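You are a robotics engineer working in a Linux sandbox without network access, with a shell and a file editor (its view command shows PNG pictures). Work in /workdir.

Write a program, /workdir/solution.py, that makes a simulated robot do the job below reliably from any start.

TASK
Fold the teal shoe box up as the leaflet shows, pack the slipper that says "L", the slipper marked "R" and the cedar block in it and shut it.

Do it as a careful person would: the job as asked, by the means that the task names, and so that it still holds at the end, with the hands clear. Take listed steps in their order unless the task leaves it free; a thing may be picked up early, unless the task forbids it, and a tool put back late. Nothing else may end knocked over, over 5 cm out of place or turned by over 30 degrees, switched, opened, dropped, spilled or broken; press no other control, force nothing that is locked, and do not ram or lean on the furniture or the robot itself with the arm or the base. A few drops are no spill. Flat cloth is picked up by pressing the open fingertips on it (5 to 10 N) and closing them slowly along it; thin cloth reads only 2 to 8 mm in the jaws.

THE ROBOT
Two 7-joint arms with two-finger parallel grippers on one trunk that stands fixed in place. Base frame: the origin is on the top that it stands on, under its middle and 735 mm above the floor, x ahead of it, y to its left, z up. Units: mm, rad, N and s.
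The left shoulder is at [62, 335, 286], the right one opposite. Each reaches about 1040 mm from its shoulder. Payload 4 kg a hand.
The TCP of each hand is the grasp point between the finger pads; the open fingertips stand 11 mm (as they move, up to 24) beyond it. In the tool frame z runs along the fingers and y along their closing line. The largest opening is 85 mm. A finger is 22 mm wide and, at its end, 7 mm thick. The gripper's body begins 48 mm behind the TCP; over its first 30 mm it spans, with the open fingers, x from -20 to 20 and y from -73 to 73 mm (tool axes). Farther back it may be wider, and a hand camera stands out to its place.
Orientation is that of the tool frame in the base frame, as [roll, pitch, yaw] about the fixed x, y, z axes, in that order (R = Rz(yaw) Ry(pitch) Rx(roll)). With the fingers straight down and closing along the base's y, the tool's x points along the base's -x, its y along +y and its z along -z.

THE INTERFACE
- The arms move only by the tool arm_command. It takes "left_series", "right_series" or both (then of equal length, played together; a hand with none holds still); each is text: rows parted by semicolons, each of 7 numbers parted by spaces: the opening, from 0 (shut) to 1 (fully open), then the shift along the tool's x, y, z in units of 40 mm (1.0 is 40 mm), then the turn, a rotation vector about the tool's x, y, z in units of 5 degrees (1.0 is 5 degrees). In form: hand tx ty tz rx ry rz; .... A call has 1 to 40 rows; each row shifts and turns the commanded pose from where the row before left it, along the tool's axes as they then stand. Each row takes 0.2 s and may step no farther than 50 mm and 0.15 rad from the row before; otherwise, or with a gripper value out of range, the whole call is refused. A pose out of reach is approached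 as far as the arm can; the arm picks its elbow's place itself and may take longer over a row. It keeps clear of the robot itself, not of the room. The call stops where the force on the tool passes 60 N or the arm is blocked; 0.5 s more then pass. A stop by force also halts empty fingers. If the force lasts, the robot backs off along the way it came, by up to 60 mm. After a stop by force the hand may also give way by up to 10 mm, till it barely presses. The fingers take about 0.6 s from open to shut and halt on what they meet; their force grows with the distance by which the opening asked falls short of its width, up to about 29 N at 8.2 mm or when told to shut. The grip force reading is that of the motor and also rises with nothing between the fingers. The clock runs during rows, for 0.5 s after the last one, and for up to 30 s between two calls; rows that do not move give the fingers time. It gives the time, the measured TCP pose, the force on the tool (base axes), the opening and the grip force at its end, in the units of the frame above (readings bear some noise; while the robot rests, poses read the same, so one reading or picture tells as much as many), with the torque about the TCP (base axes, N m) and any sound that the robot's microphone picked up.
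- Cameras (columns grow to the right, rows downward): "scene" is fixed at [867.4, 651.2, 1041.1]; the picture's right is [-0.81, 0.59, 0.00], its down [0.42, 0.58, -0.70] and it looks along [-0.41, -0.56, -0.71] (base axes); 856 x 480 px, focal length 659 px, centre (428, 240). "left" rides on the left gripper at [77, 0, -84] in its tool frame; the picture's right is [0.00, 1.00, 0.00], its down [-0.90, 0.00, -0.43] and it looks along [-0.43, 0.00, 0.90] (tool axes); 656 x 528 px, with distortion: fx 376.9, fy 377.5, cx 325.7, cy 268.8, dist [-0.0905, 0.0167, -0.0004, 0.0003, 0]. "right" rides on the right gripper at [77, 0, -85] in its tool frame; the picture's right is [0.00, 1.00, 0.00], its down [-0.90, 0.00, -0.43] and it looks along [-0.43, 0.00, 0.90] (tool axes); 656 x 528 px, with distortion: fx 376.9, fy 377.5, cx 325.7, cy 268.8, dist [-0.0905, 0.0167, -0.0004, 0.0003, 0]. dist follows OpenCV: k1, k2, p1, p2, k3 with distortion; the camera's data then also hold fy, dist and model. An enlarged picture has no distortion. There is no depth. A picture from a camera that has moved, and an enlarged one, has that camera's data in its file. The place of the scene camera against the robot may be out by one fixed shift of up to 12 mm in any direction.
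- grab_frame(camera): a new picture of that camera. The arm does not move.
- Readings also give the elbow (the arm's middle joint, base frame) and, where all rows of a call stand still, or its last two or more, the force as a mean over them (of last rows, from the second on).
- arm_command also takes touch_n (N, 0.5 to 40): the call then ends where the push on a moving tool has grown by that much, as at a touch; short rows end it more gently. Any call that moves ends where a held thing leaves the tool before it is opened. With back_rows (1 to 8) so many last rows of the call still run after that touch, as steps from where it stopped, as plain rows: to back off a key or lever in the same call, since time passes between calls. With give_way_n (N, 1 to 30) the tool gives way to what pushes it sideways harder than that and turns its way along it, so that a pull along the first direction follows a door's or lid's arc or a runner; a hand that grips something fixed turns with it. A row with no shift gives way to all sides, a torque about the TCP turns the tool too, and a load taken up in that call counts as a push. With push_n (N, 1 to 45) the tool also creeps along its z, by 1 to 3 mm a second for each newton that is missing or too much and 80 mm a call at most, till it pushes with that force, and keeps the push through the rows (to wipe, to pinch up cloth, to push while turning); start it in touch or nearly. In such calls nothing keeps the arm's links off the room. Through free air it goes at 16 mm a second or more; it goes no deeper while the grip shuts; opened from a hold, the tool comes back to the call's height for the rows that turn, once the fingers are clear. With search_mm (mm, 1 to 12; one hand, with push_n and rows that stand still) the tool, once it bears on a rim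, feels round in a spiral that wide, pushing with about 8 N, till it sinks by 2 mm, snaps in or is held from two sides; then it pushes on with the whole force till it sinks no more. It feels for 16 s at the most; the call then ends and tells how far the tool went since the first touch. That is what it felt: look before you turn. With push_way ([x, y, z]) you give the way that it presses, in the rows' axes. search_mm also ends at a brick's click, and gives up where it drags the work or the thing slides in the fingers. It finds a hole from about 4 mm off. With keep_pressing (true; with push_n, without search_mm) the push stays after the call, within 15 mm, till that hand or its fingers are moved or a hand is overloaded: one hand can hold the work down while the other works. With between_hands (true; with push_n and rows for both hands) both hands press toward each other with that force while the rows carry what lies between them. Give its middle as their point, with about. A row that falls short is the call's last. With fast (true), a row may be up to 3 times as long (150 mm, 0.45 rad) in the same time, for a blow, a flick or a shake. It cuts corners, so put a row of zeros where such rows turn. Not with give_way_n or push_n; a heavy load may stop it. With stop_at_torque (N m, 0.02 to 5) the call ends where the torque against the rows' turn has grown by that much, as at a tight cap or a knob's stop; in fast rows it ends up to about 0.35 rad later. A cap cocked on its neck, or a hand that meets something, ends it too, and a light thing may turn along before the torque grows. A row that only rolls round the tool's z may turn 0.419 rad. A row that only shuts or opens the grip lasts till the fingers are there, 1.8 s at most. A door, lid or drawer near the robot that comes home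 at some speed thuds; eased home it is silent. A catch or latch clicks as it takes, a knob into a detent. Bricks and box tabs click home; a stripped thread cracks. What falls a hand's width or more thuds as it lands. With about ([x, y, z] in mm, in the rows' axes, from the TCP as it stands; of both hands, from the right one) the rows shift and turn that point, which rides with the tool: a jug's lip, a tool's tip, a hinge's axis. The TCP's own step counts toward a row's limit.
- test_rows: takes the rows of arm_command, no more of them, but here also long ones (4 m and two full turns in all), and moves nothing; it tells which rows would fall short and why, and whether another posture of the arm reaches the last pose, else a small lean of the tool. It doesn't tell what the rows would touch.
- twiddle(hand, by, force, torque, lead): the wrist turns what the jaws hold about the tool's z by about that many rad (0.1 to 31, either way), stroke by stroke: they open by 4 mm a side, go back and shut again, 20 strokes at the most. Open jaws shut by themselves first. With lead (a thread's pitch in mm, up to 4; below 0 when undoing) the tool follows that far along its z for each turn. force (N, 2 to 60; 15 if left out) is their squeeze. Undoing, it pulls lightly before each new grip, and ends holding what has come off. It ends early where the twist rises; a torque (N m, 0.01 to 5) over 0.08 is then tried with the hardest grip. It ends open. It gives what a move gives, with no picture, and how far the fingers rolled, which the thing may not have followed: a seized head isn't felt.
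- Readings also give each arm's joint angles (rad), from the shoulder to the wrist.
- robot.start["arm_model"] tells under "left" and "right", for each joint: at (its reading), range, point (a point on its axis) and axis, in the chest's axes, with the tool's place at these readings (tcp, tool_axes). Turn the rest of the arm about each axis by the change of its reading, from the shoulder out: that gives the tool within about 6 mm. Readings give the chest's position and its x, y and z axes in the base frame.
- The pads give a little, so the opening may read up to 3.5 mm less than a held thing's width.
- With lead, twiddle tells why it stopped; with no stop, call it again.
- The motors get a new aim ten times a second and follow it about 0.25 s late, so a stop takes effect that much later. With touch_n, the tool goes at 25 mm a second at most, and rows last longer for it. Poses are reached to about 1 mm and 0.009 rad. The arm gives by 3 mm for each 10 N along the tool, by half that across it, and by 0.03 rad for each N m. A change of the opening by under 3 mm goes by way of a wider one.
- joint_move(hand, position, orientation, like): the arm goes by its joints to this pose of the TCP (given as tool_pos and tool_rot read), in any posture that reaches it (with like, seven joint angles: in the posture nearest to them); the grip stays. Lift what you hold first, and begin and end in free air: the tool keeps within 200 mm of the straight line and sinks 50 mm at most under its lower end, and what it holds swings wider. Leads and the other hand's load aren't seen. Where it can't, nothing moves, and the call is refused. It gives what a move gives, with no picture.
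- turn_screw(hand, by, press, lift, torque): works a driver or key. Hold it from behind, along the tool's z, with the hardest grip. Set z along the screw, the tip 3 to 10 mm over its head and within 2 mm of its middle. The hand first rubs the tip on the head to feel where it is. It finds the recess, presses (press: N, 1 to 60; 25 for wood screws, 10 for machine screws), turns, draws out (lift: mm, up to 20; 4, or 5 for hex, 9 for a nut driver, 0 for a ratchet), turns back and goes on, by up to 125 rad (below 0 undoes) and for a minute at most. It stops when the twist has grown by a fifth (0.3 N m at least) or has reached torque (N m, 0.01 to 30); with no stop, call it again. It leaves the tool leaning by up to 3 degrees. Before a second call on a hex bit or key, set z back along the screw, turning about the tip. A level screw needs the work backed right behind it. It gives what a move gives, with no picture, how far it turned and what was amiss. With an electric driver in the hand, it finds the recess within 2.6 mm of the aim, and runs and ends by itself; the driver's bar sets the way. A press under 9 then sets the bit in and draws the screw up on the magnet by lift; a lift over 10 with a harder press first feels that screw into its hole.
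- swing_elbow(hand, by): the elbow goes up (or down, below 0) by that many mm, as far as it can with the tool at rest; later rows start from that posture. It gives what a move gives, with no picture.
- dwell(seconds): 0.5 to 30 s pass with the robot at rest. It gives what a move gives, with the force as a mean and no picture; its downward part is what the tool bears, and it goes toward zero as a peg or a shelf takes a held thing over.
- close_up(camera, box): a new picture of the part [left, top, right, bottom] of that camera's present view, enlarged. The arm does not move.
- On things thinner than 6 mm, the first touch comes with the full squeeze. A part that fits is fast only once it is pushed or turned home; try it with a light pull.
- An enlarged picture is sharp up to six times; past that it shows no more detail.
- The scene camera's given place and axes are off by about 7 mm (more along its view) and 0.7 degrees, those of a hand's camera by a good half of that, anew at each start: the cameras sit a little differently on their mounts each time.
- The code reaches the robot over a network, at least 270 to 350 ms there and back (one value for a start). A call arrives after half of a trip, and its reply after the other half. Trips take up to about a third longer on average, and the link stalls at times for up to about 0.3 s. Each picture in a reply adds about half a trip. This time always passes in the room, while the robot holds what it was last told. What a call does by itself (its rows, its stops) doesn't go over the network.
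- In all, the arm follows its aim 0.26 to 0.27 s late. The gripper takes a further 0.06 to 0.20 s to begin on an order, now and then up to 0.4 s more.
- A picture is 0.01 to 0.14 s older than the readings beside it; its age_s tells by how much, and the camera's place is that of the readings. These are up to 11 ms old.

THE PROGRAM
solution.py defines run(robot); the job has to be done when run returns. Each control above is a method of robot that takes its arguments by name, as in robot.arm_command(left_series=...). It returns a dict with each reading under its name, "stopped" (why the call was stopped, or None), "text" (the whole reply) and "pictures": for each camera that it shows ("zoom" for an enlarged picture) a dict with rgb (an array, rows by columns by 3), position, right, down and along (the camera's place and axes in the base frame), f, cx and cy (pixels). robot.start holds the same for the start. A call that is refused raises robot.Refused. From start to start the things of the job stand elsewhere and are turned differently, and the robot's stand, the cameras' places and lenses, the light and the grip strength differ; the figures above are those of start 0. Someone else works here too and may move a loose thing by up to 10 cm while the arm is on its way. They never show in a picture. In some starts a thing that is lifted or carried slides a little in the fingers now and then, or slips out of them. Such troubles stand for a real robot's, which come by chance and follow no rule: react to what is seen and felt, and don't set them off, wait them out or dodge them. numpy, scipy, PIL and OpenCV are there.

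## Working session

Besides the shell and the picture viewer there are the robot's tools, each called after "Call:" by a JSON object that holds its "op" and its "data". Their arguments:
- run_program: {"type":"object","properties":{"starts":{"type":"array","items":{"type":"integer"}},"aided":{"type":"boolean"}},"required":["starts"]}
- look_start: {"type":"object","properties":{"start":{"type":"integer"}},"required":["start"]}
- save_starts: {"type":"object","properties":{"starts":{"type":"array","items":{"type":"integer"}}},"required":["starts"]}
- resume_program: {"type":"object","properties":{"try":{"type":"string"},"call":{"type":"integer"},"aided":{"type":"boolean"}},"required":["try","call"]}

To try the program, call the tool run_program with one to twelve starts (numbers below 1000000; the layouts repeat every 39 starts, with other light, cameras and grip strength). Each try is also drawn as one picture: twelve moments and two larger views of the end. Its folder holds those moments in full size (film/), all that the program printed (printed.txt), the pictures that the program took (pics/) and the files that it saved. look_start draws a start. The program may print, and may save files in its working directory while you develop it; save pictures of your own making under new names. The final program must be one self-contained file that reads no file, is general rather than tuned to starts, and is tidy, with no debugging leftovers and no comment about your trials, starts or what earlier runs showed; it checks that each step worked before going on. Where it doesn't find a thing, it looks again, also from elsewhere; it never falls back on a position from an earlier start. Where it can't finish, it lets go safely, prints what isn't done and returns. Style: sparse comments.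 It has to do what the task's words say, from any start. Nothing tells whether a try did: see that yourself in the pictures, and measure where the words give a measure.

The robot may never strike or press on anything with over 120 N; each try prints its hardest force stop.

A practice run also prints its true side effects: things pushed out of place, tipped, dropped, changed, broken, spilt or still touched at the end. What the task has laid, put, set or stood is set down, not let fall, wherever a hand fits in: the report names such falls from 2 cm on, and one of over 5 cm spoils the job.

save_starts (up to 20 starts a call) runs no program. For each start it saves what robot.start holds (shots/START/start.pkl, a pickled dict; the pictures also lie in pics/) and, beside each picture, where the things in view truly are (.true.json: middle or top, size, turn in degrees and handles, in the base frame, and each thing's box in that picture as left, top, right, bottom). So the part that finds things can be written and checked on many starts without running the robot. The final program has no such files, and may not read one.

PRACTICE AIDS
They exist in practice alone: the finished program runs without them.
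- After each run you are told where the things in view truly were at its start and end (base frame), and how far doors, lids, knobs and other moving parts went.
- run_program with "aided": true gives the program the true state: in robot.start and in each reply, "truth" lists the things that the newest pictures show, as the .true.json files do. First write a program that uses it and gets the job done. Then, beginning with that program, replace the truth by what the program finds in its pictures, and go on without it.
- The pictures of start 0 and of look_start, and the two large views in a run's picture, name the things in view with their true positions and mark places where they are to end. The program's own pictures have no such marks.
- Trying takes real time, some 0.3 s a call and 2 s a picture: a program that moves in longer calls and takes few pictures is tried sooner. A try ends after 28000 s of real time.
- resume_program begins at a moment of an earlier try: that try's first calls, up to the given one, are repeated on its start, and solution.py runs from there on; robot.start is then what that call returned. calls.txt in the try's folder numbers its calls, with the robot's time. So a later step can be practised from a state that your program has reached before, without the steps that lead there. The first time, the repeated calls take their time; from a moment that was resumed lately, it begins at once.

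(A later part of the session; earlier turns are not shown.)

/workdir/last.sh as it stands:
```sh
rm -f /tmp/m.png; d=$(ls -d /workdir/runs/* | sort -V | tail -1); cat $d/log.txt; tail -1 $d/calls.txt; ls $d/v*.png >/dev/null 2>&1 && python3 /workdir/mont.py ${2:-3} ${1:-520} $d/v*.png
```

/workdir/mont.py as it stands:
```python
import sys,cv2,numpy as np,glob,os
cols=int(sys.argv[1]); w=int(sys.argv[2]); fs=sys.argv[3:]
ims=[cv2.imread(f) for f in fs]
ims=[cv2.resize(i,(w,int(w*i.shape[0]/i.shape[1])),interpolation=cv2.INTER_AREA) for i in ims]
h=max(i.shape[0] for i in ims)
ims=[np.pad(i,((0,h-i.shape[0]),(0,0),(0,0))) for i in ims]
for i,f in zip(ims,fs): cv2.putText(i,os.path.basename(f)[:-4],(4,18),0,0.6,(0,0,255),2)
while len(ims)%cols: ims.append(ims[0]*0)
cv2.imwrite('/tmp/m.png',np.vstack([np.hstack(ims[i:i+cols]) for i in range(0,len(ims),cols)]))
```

Call:
{"op": "resume_program", "data": {"try": "033_start14", "call": 127, "aided": true}}

```text
start 14: the program crashed; ended at 321 s after 0 calls; force stops 0; side effects: none; picture: runs/034_start14/film.png
truly, at the start (base frame, mm): teal shoe box middle [280.0, -57.0, 2.0], turned 103.0 degrees; slipper middle [218.0, 381.0, 25.0], turned 21.0 degrees; teal shoe box inside top [276.0, -58.0, 3.0], turned 103.0 degrees; slipper middle [250.0, 293.0, 25.0], turned 18.0 degrees; cedar block middle [361.0, 383.0, 17.0], turned -66.0 degrees; teal shoe box right front ear middle [356.0, 103.0, 2.0], turned to -0.0 degrees (shut 90.0, open 0.0); teal shoe box front wall middle [388.0, -32.0, 2.0], turned to 0.0 degrees (shut 90.0, open 0.0); teal shoe box right outer wall middle [248.0, 84.0, 2.0], turned to 0.0 degrees (shut 90.0, open 0.0); teal shoe box right wall top middle [239.0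, 123.0, 2.0], turned to 0.0 degrees (shut 90.0, open 0.0); teal shoe box right inner wall middle [230.0, 162.0, 2.0], turned to 0.0 degrees (shut 90.0, open 0.0); teal shoe box left front ear middle [418.0, -168.0, 2.0], turned to -0.0 degrees (shut 90.0, open 0.0); teal shoe box right back ear middle [143.0, 54.0, 2.0], turned to 0.0 degrees (shut 90.0, open 0.0); teal shoe box back wall middle [172.0, -82.0, 2.0], turned to -0.0 degrees (shut 90.0, open 0.0); teal shoe box left outer wall middle [313.0, -198.0, 2.0], turned to 0.0 degrees (shut 90.0, open 0.0); teal shoe box left wall top middle [322.0, -237.0, 2.0], turned to 0.0 degrees (shut 90.0, open 0.0); teal shoe box left back ear middle [205.0, -217.0, 2.0], turned to 0.0 degrees (shut 90.0, open 0.0)
truly, at the end (base frame, mm): teal shoe box middle [361.0, -87.0, 2.0], turned 91.0 degrees; slipper middle [218.0, 381.0, 25.0], turned 21.0 degrees; teal shoe box inside top [357.0, -87.0, 3.0], turned 91.0 degrees; slipper middle [250.0, 293.0, 25.0], turned 18.0 degrees; cedar block middle [361.0, 383.0, 17.0], turned -66.0 degrees; teal shoe box left lid wing middle [230.0, -215.0, 125.0], turned to 1.0 degrees (shut 90.0, open 0.0); teal shoe box left wall top middle [363.0, -192.0, 75.0], turned to 86.8 degrees (shut 90.0, open 0.0); white work board middle [276.0, 352.0, 4.0], turned -70.0 degrees; teal shoe box left outer wall middle [363.0, -196.0, 38.0], turned to 89.6 degrees (shut 90.0, open 0.0); teal shoe box left front ear middle [405.0, -191.0, 38.0], turned to 89.6 degrees (shut 90.0, open 0.0); teal shoe box left inner wall middle [363.0, -189.0, 39.0], turned to 92.6 degrees (shut 90.0, open 0.0); teal shoe box lid middle [228.0, -90.0, 124.0], turned to -42.4 degrees (shut 90.0, open 0.0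); teal shoe box tuck flap middle [151.0, -91.0, 195.0], turned to -1.4 degrees (shut 90.0, open 0.0); teal shoe box front wall middle [437.0, -86.0, 38.0], turned to 87.7 degrees (shut 90.0, open 0.0); teal shoe box back wall middle [284.0, -89.0, 38.0], turned to 85.3 degrees (shut 90.0, open 0.0); teal shoe box right lid wing middle [225.0, 35.0, 125.0], turned to 0.1 degrees (shut 90.0, open 0.0)
truly, parts that move: teal shoe box right front ear turns from 90 (shut) to 0 (open) degrees: -0 at the start, -0 to 90 on the way, 89.6 at the end; teal shoe box front wall turns from 90 (shut) to 0 (open) degrees: 0 at the start, 0 to 88.2 on the way, 87.7 at the end; teal shoe box right outer wall turns from 90 (shut) to 0 (open) degrees: 0 at the start, 0 to 90.3 on the way, 89.6 at the end; teal shoe box right wall top turns from 90 (shut) to 0 (open) degrees: 0 at the start, 0 to 98.9 on the way, 93.7 at the end; teal shoe box right inner wall turns from 90 (shut) to 0 (open) degrees: 0 at the start, 0 to 107.9 on the way, 85.8 at the end; teal shoe box left front ear turns from 90 (shut) to 0 (open) degrees: -0 at the start, -0 to 90.1 on the way, 89.6 at the end; teal shoe box right back ear turns from 90 (shut) to 0 (open) degrees: 0 at the start, 0 to 91.9 on the way, 89.6 at the end; teal shoe box back wall turns from 90 (shut) to 0 (open) degrees: -0 at the start, -0 to 90.1 on the way, 85.3 at the end
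Traceback (most recent call last):
  File "solution.py", line 739, in run
    solo(h, {0: [[tip_at(p + (60 * EX if i == 0 else 0) * 0, R, 85)]]}); pic = r.picture(h); pickle.dump((pic, spy.slippers), open('p%d.pkl' % i, 'wb')); cv2.imwrite('v%d.png' % i, pic['rgb'][:, :, ::-1])
    ~~~~^^^^^^^^^^^^^^^^^^^^^^^^^^^^^^^^^^^^^^^^^^^^^^^^^^^^^^^^^^^^^^^
  File "solution.py", line 507, in solo
    c = pl.cast([role], box, hands=[h])[1][0]; print('solo', h, c.key, '%.2f' % c.merit); r.enter(h, box(sum(c.strokes, [])), c.posture); return c
        ~~~~~~~~~~~~~~~~~~~~~~~~~~~~~~~~~~^^^
TypeError: 'NoneType' object is not subscriptable
```

```bash
cd /workdir && sh last.sh 600 3
```

```text
[{'name': 'slipper', 'centre': [218.0, 381.0, 25.0], 'size': [152.0, 64.0, 34.0], 'yaw': 21.0, 'tilt': 0, 'foot_top_z': [8.0, 42.0]}, {'name': 'slipper', 'centre': [250.0, 293.0, 25.0], 'size': [152.0, 64.0, 34.0], 'yaw': 18.0, 'tilt': 0, 'foot_top_z': [8.0, 42.0]}] {'name': 'cedar block', 'centre': [361.0, 383.0, 17.0], 'size': [60.0, 30.0, 17.0], 'yaw': -66.0, 'tilt': 0, 'foot_top_z': [8.0, 25.0]}
127 321.0 s close_up
```

View /tmp/m.png

```text
The path /tmp/m.png does not exist. Please provide a valid path.
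```

```bash
cd /workdir && ls && cat mk.sh last.sh && cat src/a_core.py
```

```text
chk.py
dev
fitk.py
last.sh
log.txt
mk.sh
mont.py
off.py
pics
rect.py
runs
shots
solution.py
src
start0
tab.py
top.py
trace.txt
cd /workdir; cat src/a_core.py src/b_arm.py src/c_blank.py src/e_plan.py dev/start0.py dev/lab.py "$@" > solution.py
rm -f /tmp/m.png; d=$(ls -d /workdir/runs/* | sort -V | tail -1); cat $d/log.txt; tail -1 $d/calls.txt; ls $d/v*.png >/dev/null 2>&1 && python3 /workdir/mont.py ${2:-3} ${1:-520} $d/v*.png
"""Folds the shoe box, packs the two slippers and the cedar block, and shuts the lid."""
import itertools
import re
from collections import namedtuple

import cv2
import numpy as np
from scipy.optimize import least_squares
from scipy.spatial.transform import Rotation

EX, EY, EZ = np.eye(3)
HANDS = ('left', 'right')
SIDES = (1, -1)
STROKE = 85.0

Pose = namedtuple('Pose', 'p R gap')


class Failed(Exception):
    pass


# ---------------------------------------------------------------- geometry

def vec(*values):
    return np.array(values, float)


def unit(v):
    return np.asarray(v, float) / np.linalg.norm(v)


def cos(deg):
    return np.cos(np.radians(deg))


def sin(deg):
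    return np.sin(np.radians(deg))


def bearing(v):
    return float(np.degrees(np.arctan2(v[1], v[0])))


def wrap(deg):
    return (deg + 180) % 360 - 180


def turn(axis, deg):
    return Rotation.from_rotvec(np.asarray(axis) * np.radians(deg)).as_matrix()


def rotvec(R):
    return Rotation.from_matrix(R).as_rotvec()


def other(hand):
    return HANDS[hand == 'left']


def tip_length(gap):
    return np.interp(gap, np.linspace(0, STROKE, 5), [24.5, 24.3, 22.3, 18, 11])


def attitude(camera, lean=0, toward=0):
    """Fingers down with the camera at that bearing, then the wrist leant toward another bearing."""
    return turn(turn(EZ, toward) @ EY, lean) @ turn(EZ, camera) @ np.diag([1.0, -1, -1])


def tip_at(point, R, gap=0, offset=(0, 0, 0)):
    """The pose that puts the fingertips' middle, or a point offset from it, on this point."""
    return Pose(point - R @ (offset + EZ * tip_length(gap)), R, gap)


def tip_of(pose):
    return pose.p + pose.R[:, 2] * tip_length(pose.gap)


def moved(pose, by=(0, 0, 0), gap=None):
    return Pose(pose.p + by, pose.R, pose.gap if gap is None else gap)


def raised(pose, height):
    return moved(pose, EZ * (height - tip_of(pose)[2]))


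def steps_between(a, b, step, swing):
    angle = np.arccos(np.clip(((a.R * b.R).sum() - 1) / 2, -1, 1))
    far = max(np.linalg.norm(b.p - a.p) / step, angle / swing)
    return max(1, int(np.ceil(far - 1e-6)))


def blend(a, b, n):
    spin = rotvec(a.R.T @ b.R)
    return [Pose(a.p + (b.p - a.p) * t, a.R @ Rotation.from_rotvec(spin * t).as_matrix(), b.gap)
            for t in np.arange(1, n + 1) / n]


def densify(path, step, swing):
    return path[:1] + [pose for a, b in zip(path, path[1:]) for pose in blend(a, b, steps_between(a, b, step, swing))]


def sketch(path):
    """The path in a few evenly spread poses."""
    kept = path[:1]
    for pose in densify(path, 30, 0.12):
        if steps_between(kept[-1], pose, 45, 0.2) > 1:
            kept.append(pose)
    return kept + path[-1:]


class Place:
    """Where a thing stands on the table; maps its own frame to the base frame."""

    def __init__(self, x, y, angle):
        self.c, self.angle, self.R = vec(x, y, 0), float(angle), turn(EZ, angle)

    def __call__(self, what):
        if isinstance(what, Pose):
            return Pose(self(what.p), self.R @ what.R, what.gap)
        if isinstance(what, list):
            return [self(item) for item in what]
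        return what @ self.R.T + self.c

    def local(self, what):
        if isinstance(what, Pose):
            return Pose(self.local(what.p), self.R.T @ what.R, what.gap)
        return (what - self.c) @ self.R

    def apart(self, place):
        return np.linalg.norm(place.c - self.c) + 2 * abs(wrap(place.angle - self.angle))
```

```bash
cd /workdir && cat src/b_arm.py src/c_blank.py src/e_plan.py
```

```text
# ---------------------------------------------------------------- arms

# Balls (x, y, z, radius) in the tool frame that cover the hand, its camera and the wrist.
HAND_BALLS = np.array([
    [0, 0, -112, 46], [70, 0, -100, 30], [0, 38, -66, 25], [0, -38, -66, 25],
    [0, 0, -170, 45], [0, 0, -240, 45], [0, 0, -309, 55],
    [0, 20, -40, 20], [0, -20, -40, 20], [0, 0, -12, 15], [0, 0, 12, 13]], float)
LINK_RADII = vec(55, 55, 60, 50, 48, 48, 48)
RADII = np.r_[LINK_RADII, HAND_BALLS[:, 3]]
BULKY = len(RADII) - 4
WRIST = 309.5


class Arm:
    """Kinematics of one arm, worked out for many postures at once."""

    def __init__(self, start, hand):
        model, chest = start['arm_model'][hand], np.array(start['chest position'])
        self.at, self.range = np.array(model['at']), np.array(model['range'])
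        self.points = np.array(model['point']) + chest
        self.axes = np.array([unit(a) for a in model['axis']])
        self.cross = np.array([np.cross(np.eye(3), a) for a in self.axes])
        self.tcp = np.array(model['tcp']) + chest
        self.tool = Rotation.from_matrix(np.array(model['tool_axes']).T).as_matrix()
        self.shoulder = vec(*self.points[0, :2], self.points[1, 2])

    def forward(self, q):
        d = (q - self.at)[:, :, None, None]
        joints = np.eye(3) + np.sin(d) * self.cross + (1 - np.cos(d)) * (self.cross @ self.cross)
        R, shift = np.eye(3), np.zeros(3)
        points, axes = np.empty((2, len(q), 7, 3))
        for i in range(7):
            points[:, i], axes[:, i] = R @ self.points[i] + shift, R @ self.axes[i]
            R = R @ joints[:, i]
            shift = points[:, i] - R @ self.points[i]
        return R @ self.tcp + shift, R @ self.tool, points, axes

    def inverse(self, q, p, R, rounds):
        for _ in range(rounds):
            tcp, tool, points, axes = self.forward(q)
            twist = 0.5 * np.cross(tool, R, axis=1).sum(2)
            error = np.hstack([(p - tcp) / 300, twist])
            J = np.concatenate([np.cross(axes, tcp[:, None] - points) / 300, axes], 2)
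            step = (J @ np.linalg.solve(J.transpose(0, 2, 1) @ J + 1e-4 * np.eye(6), error[..., None]))[..., 0]
            q = q + step / np.maximum(1, np.abs(step).max(1, keepdims=True) / 0.4)
        return q, np.abs(error).max(1)

    def balls(self, q):
        tcp, tool, points, _ = self.forward(q)
        shoulder, elbow, wrist = points[:, [1]], points[:, [3]], points[:, [5]]
        upper = shoulder + (elbow - shoulder) * vec(0.55, 0.78, 1)[:, None]
        lower = elbow + (wrist - elbow) * vec(0.2, 0.4, 0.6, 0.8)[:, None]
        return np.concatenate([upper, lower, tcp[:, None] + HAND_BALLS[:, :3] @ tool.transpose(0, 2, 1)], 1)

    def in_reach(self, path):
        far = [np.linalg.norm(pose.p - WRIST * pose.R[:, 2] - self.shoulder) for pose in path]
        return min(far) > 250 and max(far) < 730

    def follow(self, q, paths):
        """For each start posture and path: its slack to the joint limits (rad), its balls and its last posture."""
        slack, balls = np.full(len(q), 9.0), []
        for i in range(max(map(len, paths))):
            poses = [path[min(i, len(path) - 1)] for path in paths]
            q, error = self.inverse(q, np.array([a.p for a in poses]), np.array([a.R for a in poses]), 4)
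            balls.append(self.balls(q))
            room = np.minimum(q - self.range[:, 0], self.range[:, 1] - q)
            room[:, 3] = np.minimum(2 * room[:, 3], 0.6 * (q[:, 3] - 0.2))
            elbow = (balls[-1][:, 2, 2] - 250) / 400
            slack = np.minimum.reduce([slack, room.min(1), elbow, np.where(error > 0.01, -1, 9)])
        return slack, np.stack(balls, 1), q

    def postures(self, paths):
        """The best elbow-up posture to begin each path in, with its slack and its balls."""
        seeds = []
        for path, swivel in itertools.product(paths, (0, -0.6, 0.6)):
            reach = path[0].p - WRIST * path[0].R[:, 2] - self.shoulder
            seeds.append([np.radians(bearing(reach)) * self.axes[0, 2] + 0.8 * swivel, 0.5, swivel, 1.7, 0, 0.9, 0])
        q, tries = np.array(seeds), [path for path in paths for _ in range(3)]
        p, R = np.array([path[0].p for path in tries]), np.array([path[0].R for path in tries])
        off = self.forward(q)[1].transpose(0, 2, 1) @ R
        q[:, 6] = np.arctan2(off[:, 1, 0] - off[:, 0, 1], off[:, 0, 0] + off[:, 1, 1]) * (self.axes[6] @ self.tool[:, 2])
        q = (self.inverse(q, p, R, 12)[0] + np.pi) % (2 * np.pi) - np.pi
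        slack, balls, _ = self.follow(q, tries)
        merit = np.minimum(slack, 0.4) + balls[:, 0, 2, 2] / 2000
        best = merit.reshape(-1, 3).argmax(1) + 3 * np.arange(len(paths))
        return q[best], slack[best], balls[best]


def clearance(balls, radii, others, other_radii):
    """Least gap between two sets of balls."""
    a, b = balls.reshape(-1, 3), others.reshape(-1, 3)
    far = np.sqrt(np.maximum((a * a).sum(1)[:, None] + (b * b).sum(1) - 2 * a @ b.T, 0))
    return (far - np.resize(radii, len(a))[:, None] - np.resize(other_radii, len(b))).min()


class Rig:
    """Moves the arms through absolute poses and keeps the latest readings."""

    def __init__(self, robot):
        self.robot = robot
        self.arm = {hand: Arm(robot.start, hand) for hand in HANDS}
        self.pose, self.force, self.joints = {}, {}, {}
        self.read(robot.start)
        self.aim = {hand: moved(pose, gap=min(pose.gap, STROKE)) for hand, pose in self.pose.items()}
        self.unsure = set(HANDS)

    def read(self, reply):
        for hand in HANDS:
            R = Rotation.from_euler('xyz', reply[hand + '_tool_rot']).as_matrix()
            self.pose[hand] = Pose(vec(*reply[hand + '_tool_pos']), R, reply[hand + '_width'])
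            self.force[hand] = vec(*reply[hand + '_contact_force'])
            self.joints[hand] = vec(*reply[hand + '_joint angles'])
        return reply

    def picture(self, camera):
        return self.robot.grab_frame(camera=camera)['pictures'][camera]

    def play(self, paths, step=40, swing=0.13, **options):
        """Runs each hand through its poses, in step with the other; returns why it stopped short, or None."""
        rows = {hand: [self.aim[hand]] for hand in paths}
        for i in range(max(map(len, paths.values()))):
            goal = {hand: path[min(i, len(path) - 1)] for hand, path in paths.items()}
            n = max(steps_between(rows[hand][-1], goal[hand], step, swing) for hand in paths)
            for hand in paths:
                rows[hand] += blend(rows[hand][-1], goal[hand], n)
        while len(rows[hand]) > 1:
            series = {hand + '_series': '; '.join(map(self.row, poses, poses[1:41])) for hand, poses in rows.items()}
            stopped = self.read(self.robot.arm_command(**series, **options))['stopped']
            at_row = re.search(r'row (\d+)', stopped or '')
            done = min(int(at_row.group(1)) if at_row else 40, len(rows[hand]) - 1)
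            for hand in paths:
                self.aim[hand] = self.aim_after(hand, rows[hand][done], stopped, options)
                rows[hand] = [self.aim[hand]] + rows[hand][done + 1:]
            if stopped and 'left the tool' not in stopped:
                return stopped
        return None

    @staticmethod
    def row(a, b):
        values = [b.gap / STROKE, *(a.R.T @ (b.p - a.p) / 40), *(np.degrees(rotvec(a.R.T @ b.R)) / 5)]
        return ' '.join(f'{v:.5f}' for v in values)

    def aim_after(self, hand, asked, stopped, options):
        pose = self.pose[hand]
        if stopped or 'push_n' in options:
            self.unsure.add(hand)
        if stopped:
            return moved(pose, gap=asked.gap)
        if 'push_n' in options:
            way = asked.R @ options['push_way']
            give = 0.15 * (1 + options['push_way'][2] ** 2) * max(0, -self.force[hand] @ way)
            return moved(asked, way * ((pose.p - asked.p) @ way + give))
        return asked

    def move(self, hand, path, **options):
        return self.play({hand: path if isinstance(path, list) else [path]}, **options)

    def grip(self, hand, gap):
        self.move(hand, [moved(self.aim[hand], gap=gap)] * 2)
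        return self.pose[hand].gap

    def push(self, hand, way, newtons, path=None, keep=False, **options):
        way = [float(v) for v in self.aim[hand].R.T @ way]
        return self.move(hand, path or [self.aim[hand]] * 5, push_n=newtons, push_way=way, keep_pressing=keep, **options)

    def route(self, hand, pose, posture):
        """A straight way to the pose on which the wrist winds as it must to end in that posture."""
        q, start = self.joints[hand], self.aim[hand].p
        n = int(max(np.abs(posture - q).max() / 0.35, np.linalg.norm(pose.p - start) / 80)) + 1
        t = np.arange(1, n)[:, None] / n
        tools = self.arm[hand].forward(q + (posture - q) * t)[1]
        return [Pose(p, R, pose.gap) for p, R in zip(start + (pose.p - start) * t, tools)] + [pose]

    def jump(self, hand, pose, posture):
        self.read(self.robot.joint_move(
            hand=hand, position=pose.p.tolist(), like=posture.tolist(),
            orientation=Rotation.from_matrix(pose.R).as_euler('xyz').tolist()))
        self.aim[hand] = moved(pose, gap=self.aim[hand].gap)
        self.unsure.discard(hand)

    def slack(self, hand, path):
        return self.arm[hand].follow(self.joints[hand][None], [densify([self.aim[hand]] + path, 80, 0.35)])[0][0]

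    def enter(self, hand, path, posture):
        """Brings the hand to the start of the path, in a posture from which it can follow it."""
        route = self.route(hand, path[0], posture)
        if self.slack(hand, route) > 0:
            self.move(hand, route, step=48, swing=0.148)
        there = hand not in self.unsure and np.linalg.norm(self.pose[hand].p - path[0].p) < 6
        wanted = self.arm[hand].follow(posture[None], [densify(path, 80, 0.35)])[0][0]
        elbows = self.arm[hand].forward(np.array([self.joints[hand], posture]))[2][:, 3]
        if not there or np.linalg.norm(elbows[0] - elbows[1]) > 120 or self.slack(hand, path) < min(0.15, wanted - 0.03):
            self.jump(hand, path[0], posture)
        if self.aim[hand].gap != path[0].gap:
            self.grip(hand, path[0].gap)


# ---------------------------------------------------------------- the blank

# The box's frame: x toward the front wall, z up. Each panel has its parent, a point on its crease,
# the way it lies from that crease when flat, and its outline. Folding the box up turns each by +90 degrees.
HALF_DEPTH, HALF_WIDTH, HEIGHT, CARD = 74.0, 108.0, 73.0, 3.0
EAR_CREASE, WING_CREASE, LID_DEPTH, FLAP_DEPTH = 105.0, 97.5, 145.0, 70.0
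Panel = namedtuple('Panel', 'parent pivot way outline')


def cut_blank():
    def mirrored(half):
        return half + [(x, -y) for x, y in half[::-1]]

    panels = {
        'base': (None, (0, 0), (1, 0), mirrored([(74, 108), (-74, 108)])),
        'front': ('base', (74, 0), (1, 0), mirrored([(136, 2), (139, 8), (147, 11), (147, 106), (74, 106)])),
        'back': ('base', (-74, 0), (-1, 0), mirrored([(-74, 106), (-147, 106)])),
        'lid': ('back', (-147, 0), (-1, 0), mirrored([(-147, 99), (-292, 99)])),
        'flap': ('lid', (-292, 0), (-1, 0), mirrored([(-292, 93), (-342, 93), (-356, 87), (-362, 73)]))}
    ear = [(144, 105), (141, 150), (127, 175), (81, 175), (77, 171), (77, 105)]
    for s in SIDES:
        for name, parent, crease, outline in (
                ('front ear', 'front', 105, ear),
                ('back ear', 'back', 105, [(-x, y) for x, y in ear[::-1]]),
                ('outer', 'base', 108, [(75, 108), (75, 181), (-75, 181), (-75, 108)]),
                ('top', ('outer', s), 181, [(71, 181), (71, 188), (-71, 188), (-71, 181)]),
                ('inner', ('top', s), 188, [(70.5, 188), (68, 260), (53, 260), (52, 263), (26, 263), (25, 260), (-25, 260),
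                                            (-26, 263), (-52, 263), (-53, 260), (-68, 260), (-70.5, 188)]),
                ('wing', 'lid', 97.5, [(-149, 97.5), (-155, 118), (-165, 130), (-178, 141), (-212, 161), (-263, 161),
                                       (-285, 100), (-285, 97.5)])):
            panels[name, s] = (parent, (0, s * crease), (0, s), [(x, s * y) for x, y in outline][::s])
    return {name: Panel(parent, vec(*pivot, CARD / 2), vec(*way, 0), np.array([(x, y, CARD / 2) for x, y in outline]))
            for name, (parent, pivot, way, outline) in panels.items()}


PANELS = cut_blank()


def fold(angles):
    """Each panel's rotation and shift in the box's frame at these crease angles."""
    frames = {'base': (np.eye(3), np.zeros(3))}
    for name, panel in PANELS.items():
        if panel.parent:
            R, shift = frames[panel.parent]
            own = R @ turn(np.cross(panel.way, EZ), angles.get(name, 0))
            frames[name] = own, shift + (R - own) @ panel.pivot
    return frames


def outlines(angles):
    return {name: PANELS[name].outline @ R.T + shift for name, (R, shift) in fold(angles).items()}


# ---------------------------------------------------------------- planning

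Choice = namedtuple('Choice', 'hand key strokes posture merit balls')
POST = np.array([[0, 0, z, 55 if z < 120 else 25] for z in range(30, 900, 30)], float)
GOOD = 0.2


class Planner:
    """Shares out the roles of a step between the hands. A role maps keys to lists of strokes that would serve."""

    def __init__(self, rig):
        self.rig = rig
        self.span = (-900, 900)

    def options(self, hand, role, place, obstacles):
        arm = self.rig.arm[hand]
        paths = {key: place(sum(strokes, [])) for key, strokes in role.items()}
        ranked = [(rank, key) for rank, key in enumerate(role) if arm.in_reach(paths[key])]
        if not ranked:
            return []
        found = []
        postures = arm.postures([sketch(paths[key]) for _, key in ranked])
        for (rank, key), posture, slack, balls in zip(ranked, *postures):
            room = min(clearance(balls[:, :BULKY], RADII[:BULKY], obstacles[:, :3], obstacles[:, 3]),
                       (balls[..., 1] - RADII).min() - self.span[0], self.span[1] - (balls[..., 1] + RADII).max())
            travel = np.abs(posture - self.rig.joints[hand]).max()
            merit = min(slack, room / 80, 1.5 * GOOD) - 0.05 * rank / len(role) - 0.004 * travel
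            found.append(Choice(hand, key, role[key], posture, merit, balls))
        return sorted(found, key=lambda choice: -choice.merit)

    def cast(self, roles, place, obstacles=POST, hands=HANDS):
        """The best merit, with a choice for each role."""
        best = (-9, None)
        for hand in hands:
            firsts = self.options(hand, roles[0], place, obstacles)
            if not firsts or firsts[0].merit < best[0]:
                continue
            if len(roles) == 1:
                best = (firsts[0].merit, firsts[:1])
                continue
            for a, b in itertools.product(firsts, self.options(other(hand), roles[1], place, obstacles)):
                bonus = 0.05 * (a.merit + b.merit)
                if min(a.merit, b.merit) + bonus > best[0]:
                    merit = min(a.merit, b.merit, (clearance(a.balls, RADII, b.balls, RADII) - 10) / 80) + bonus
                    best = max(best, (merit, [a, b]), key=lambda found: found[0])
        return best
```

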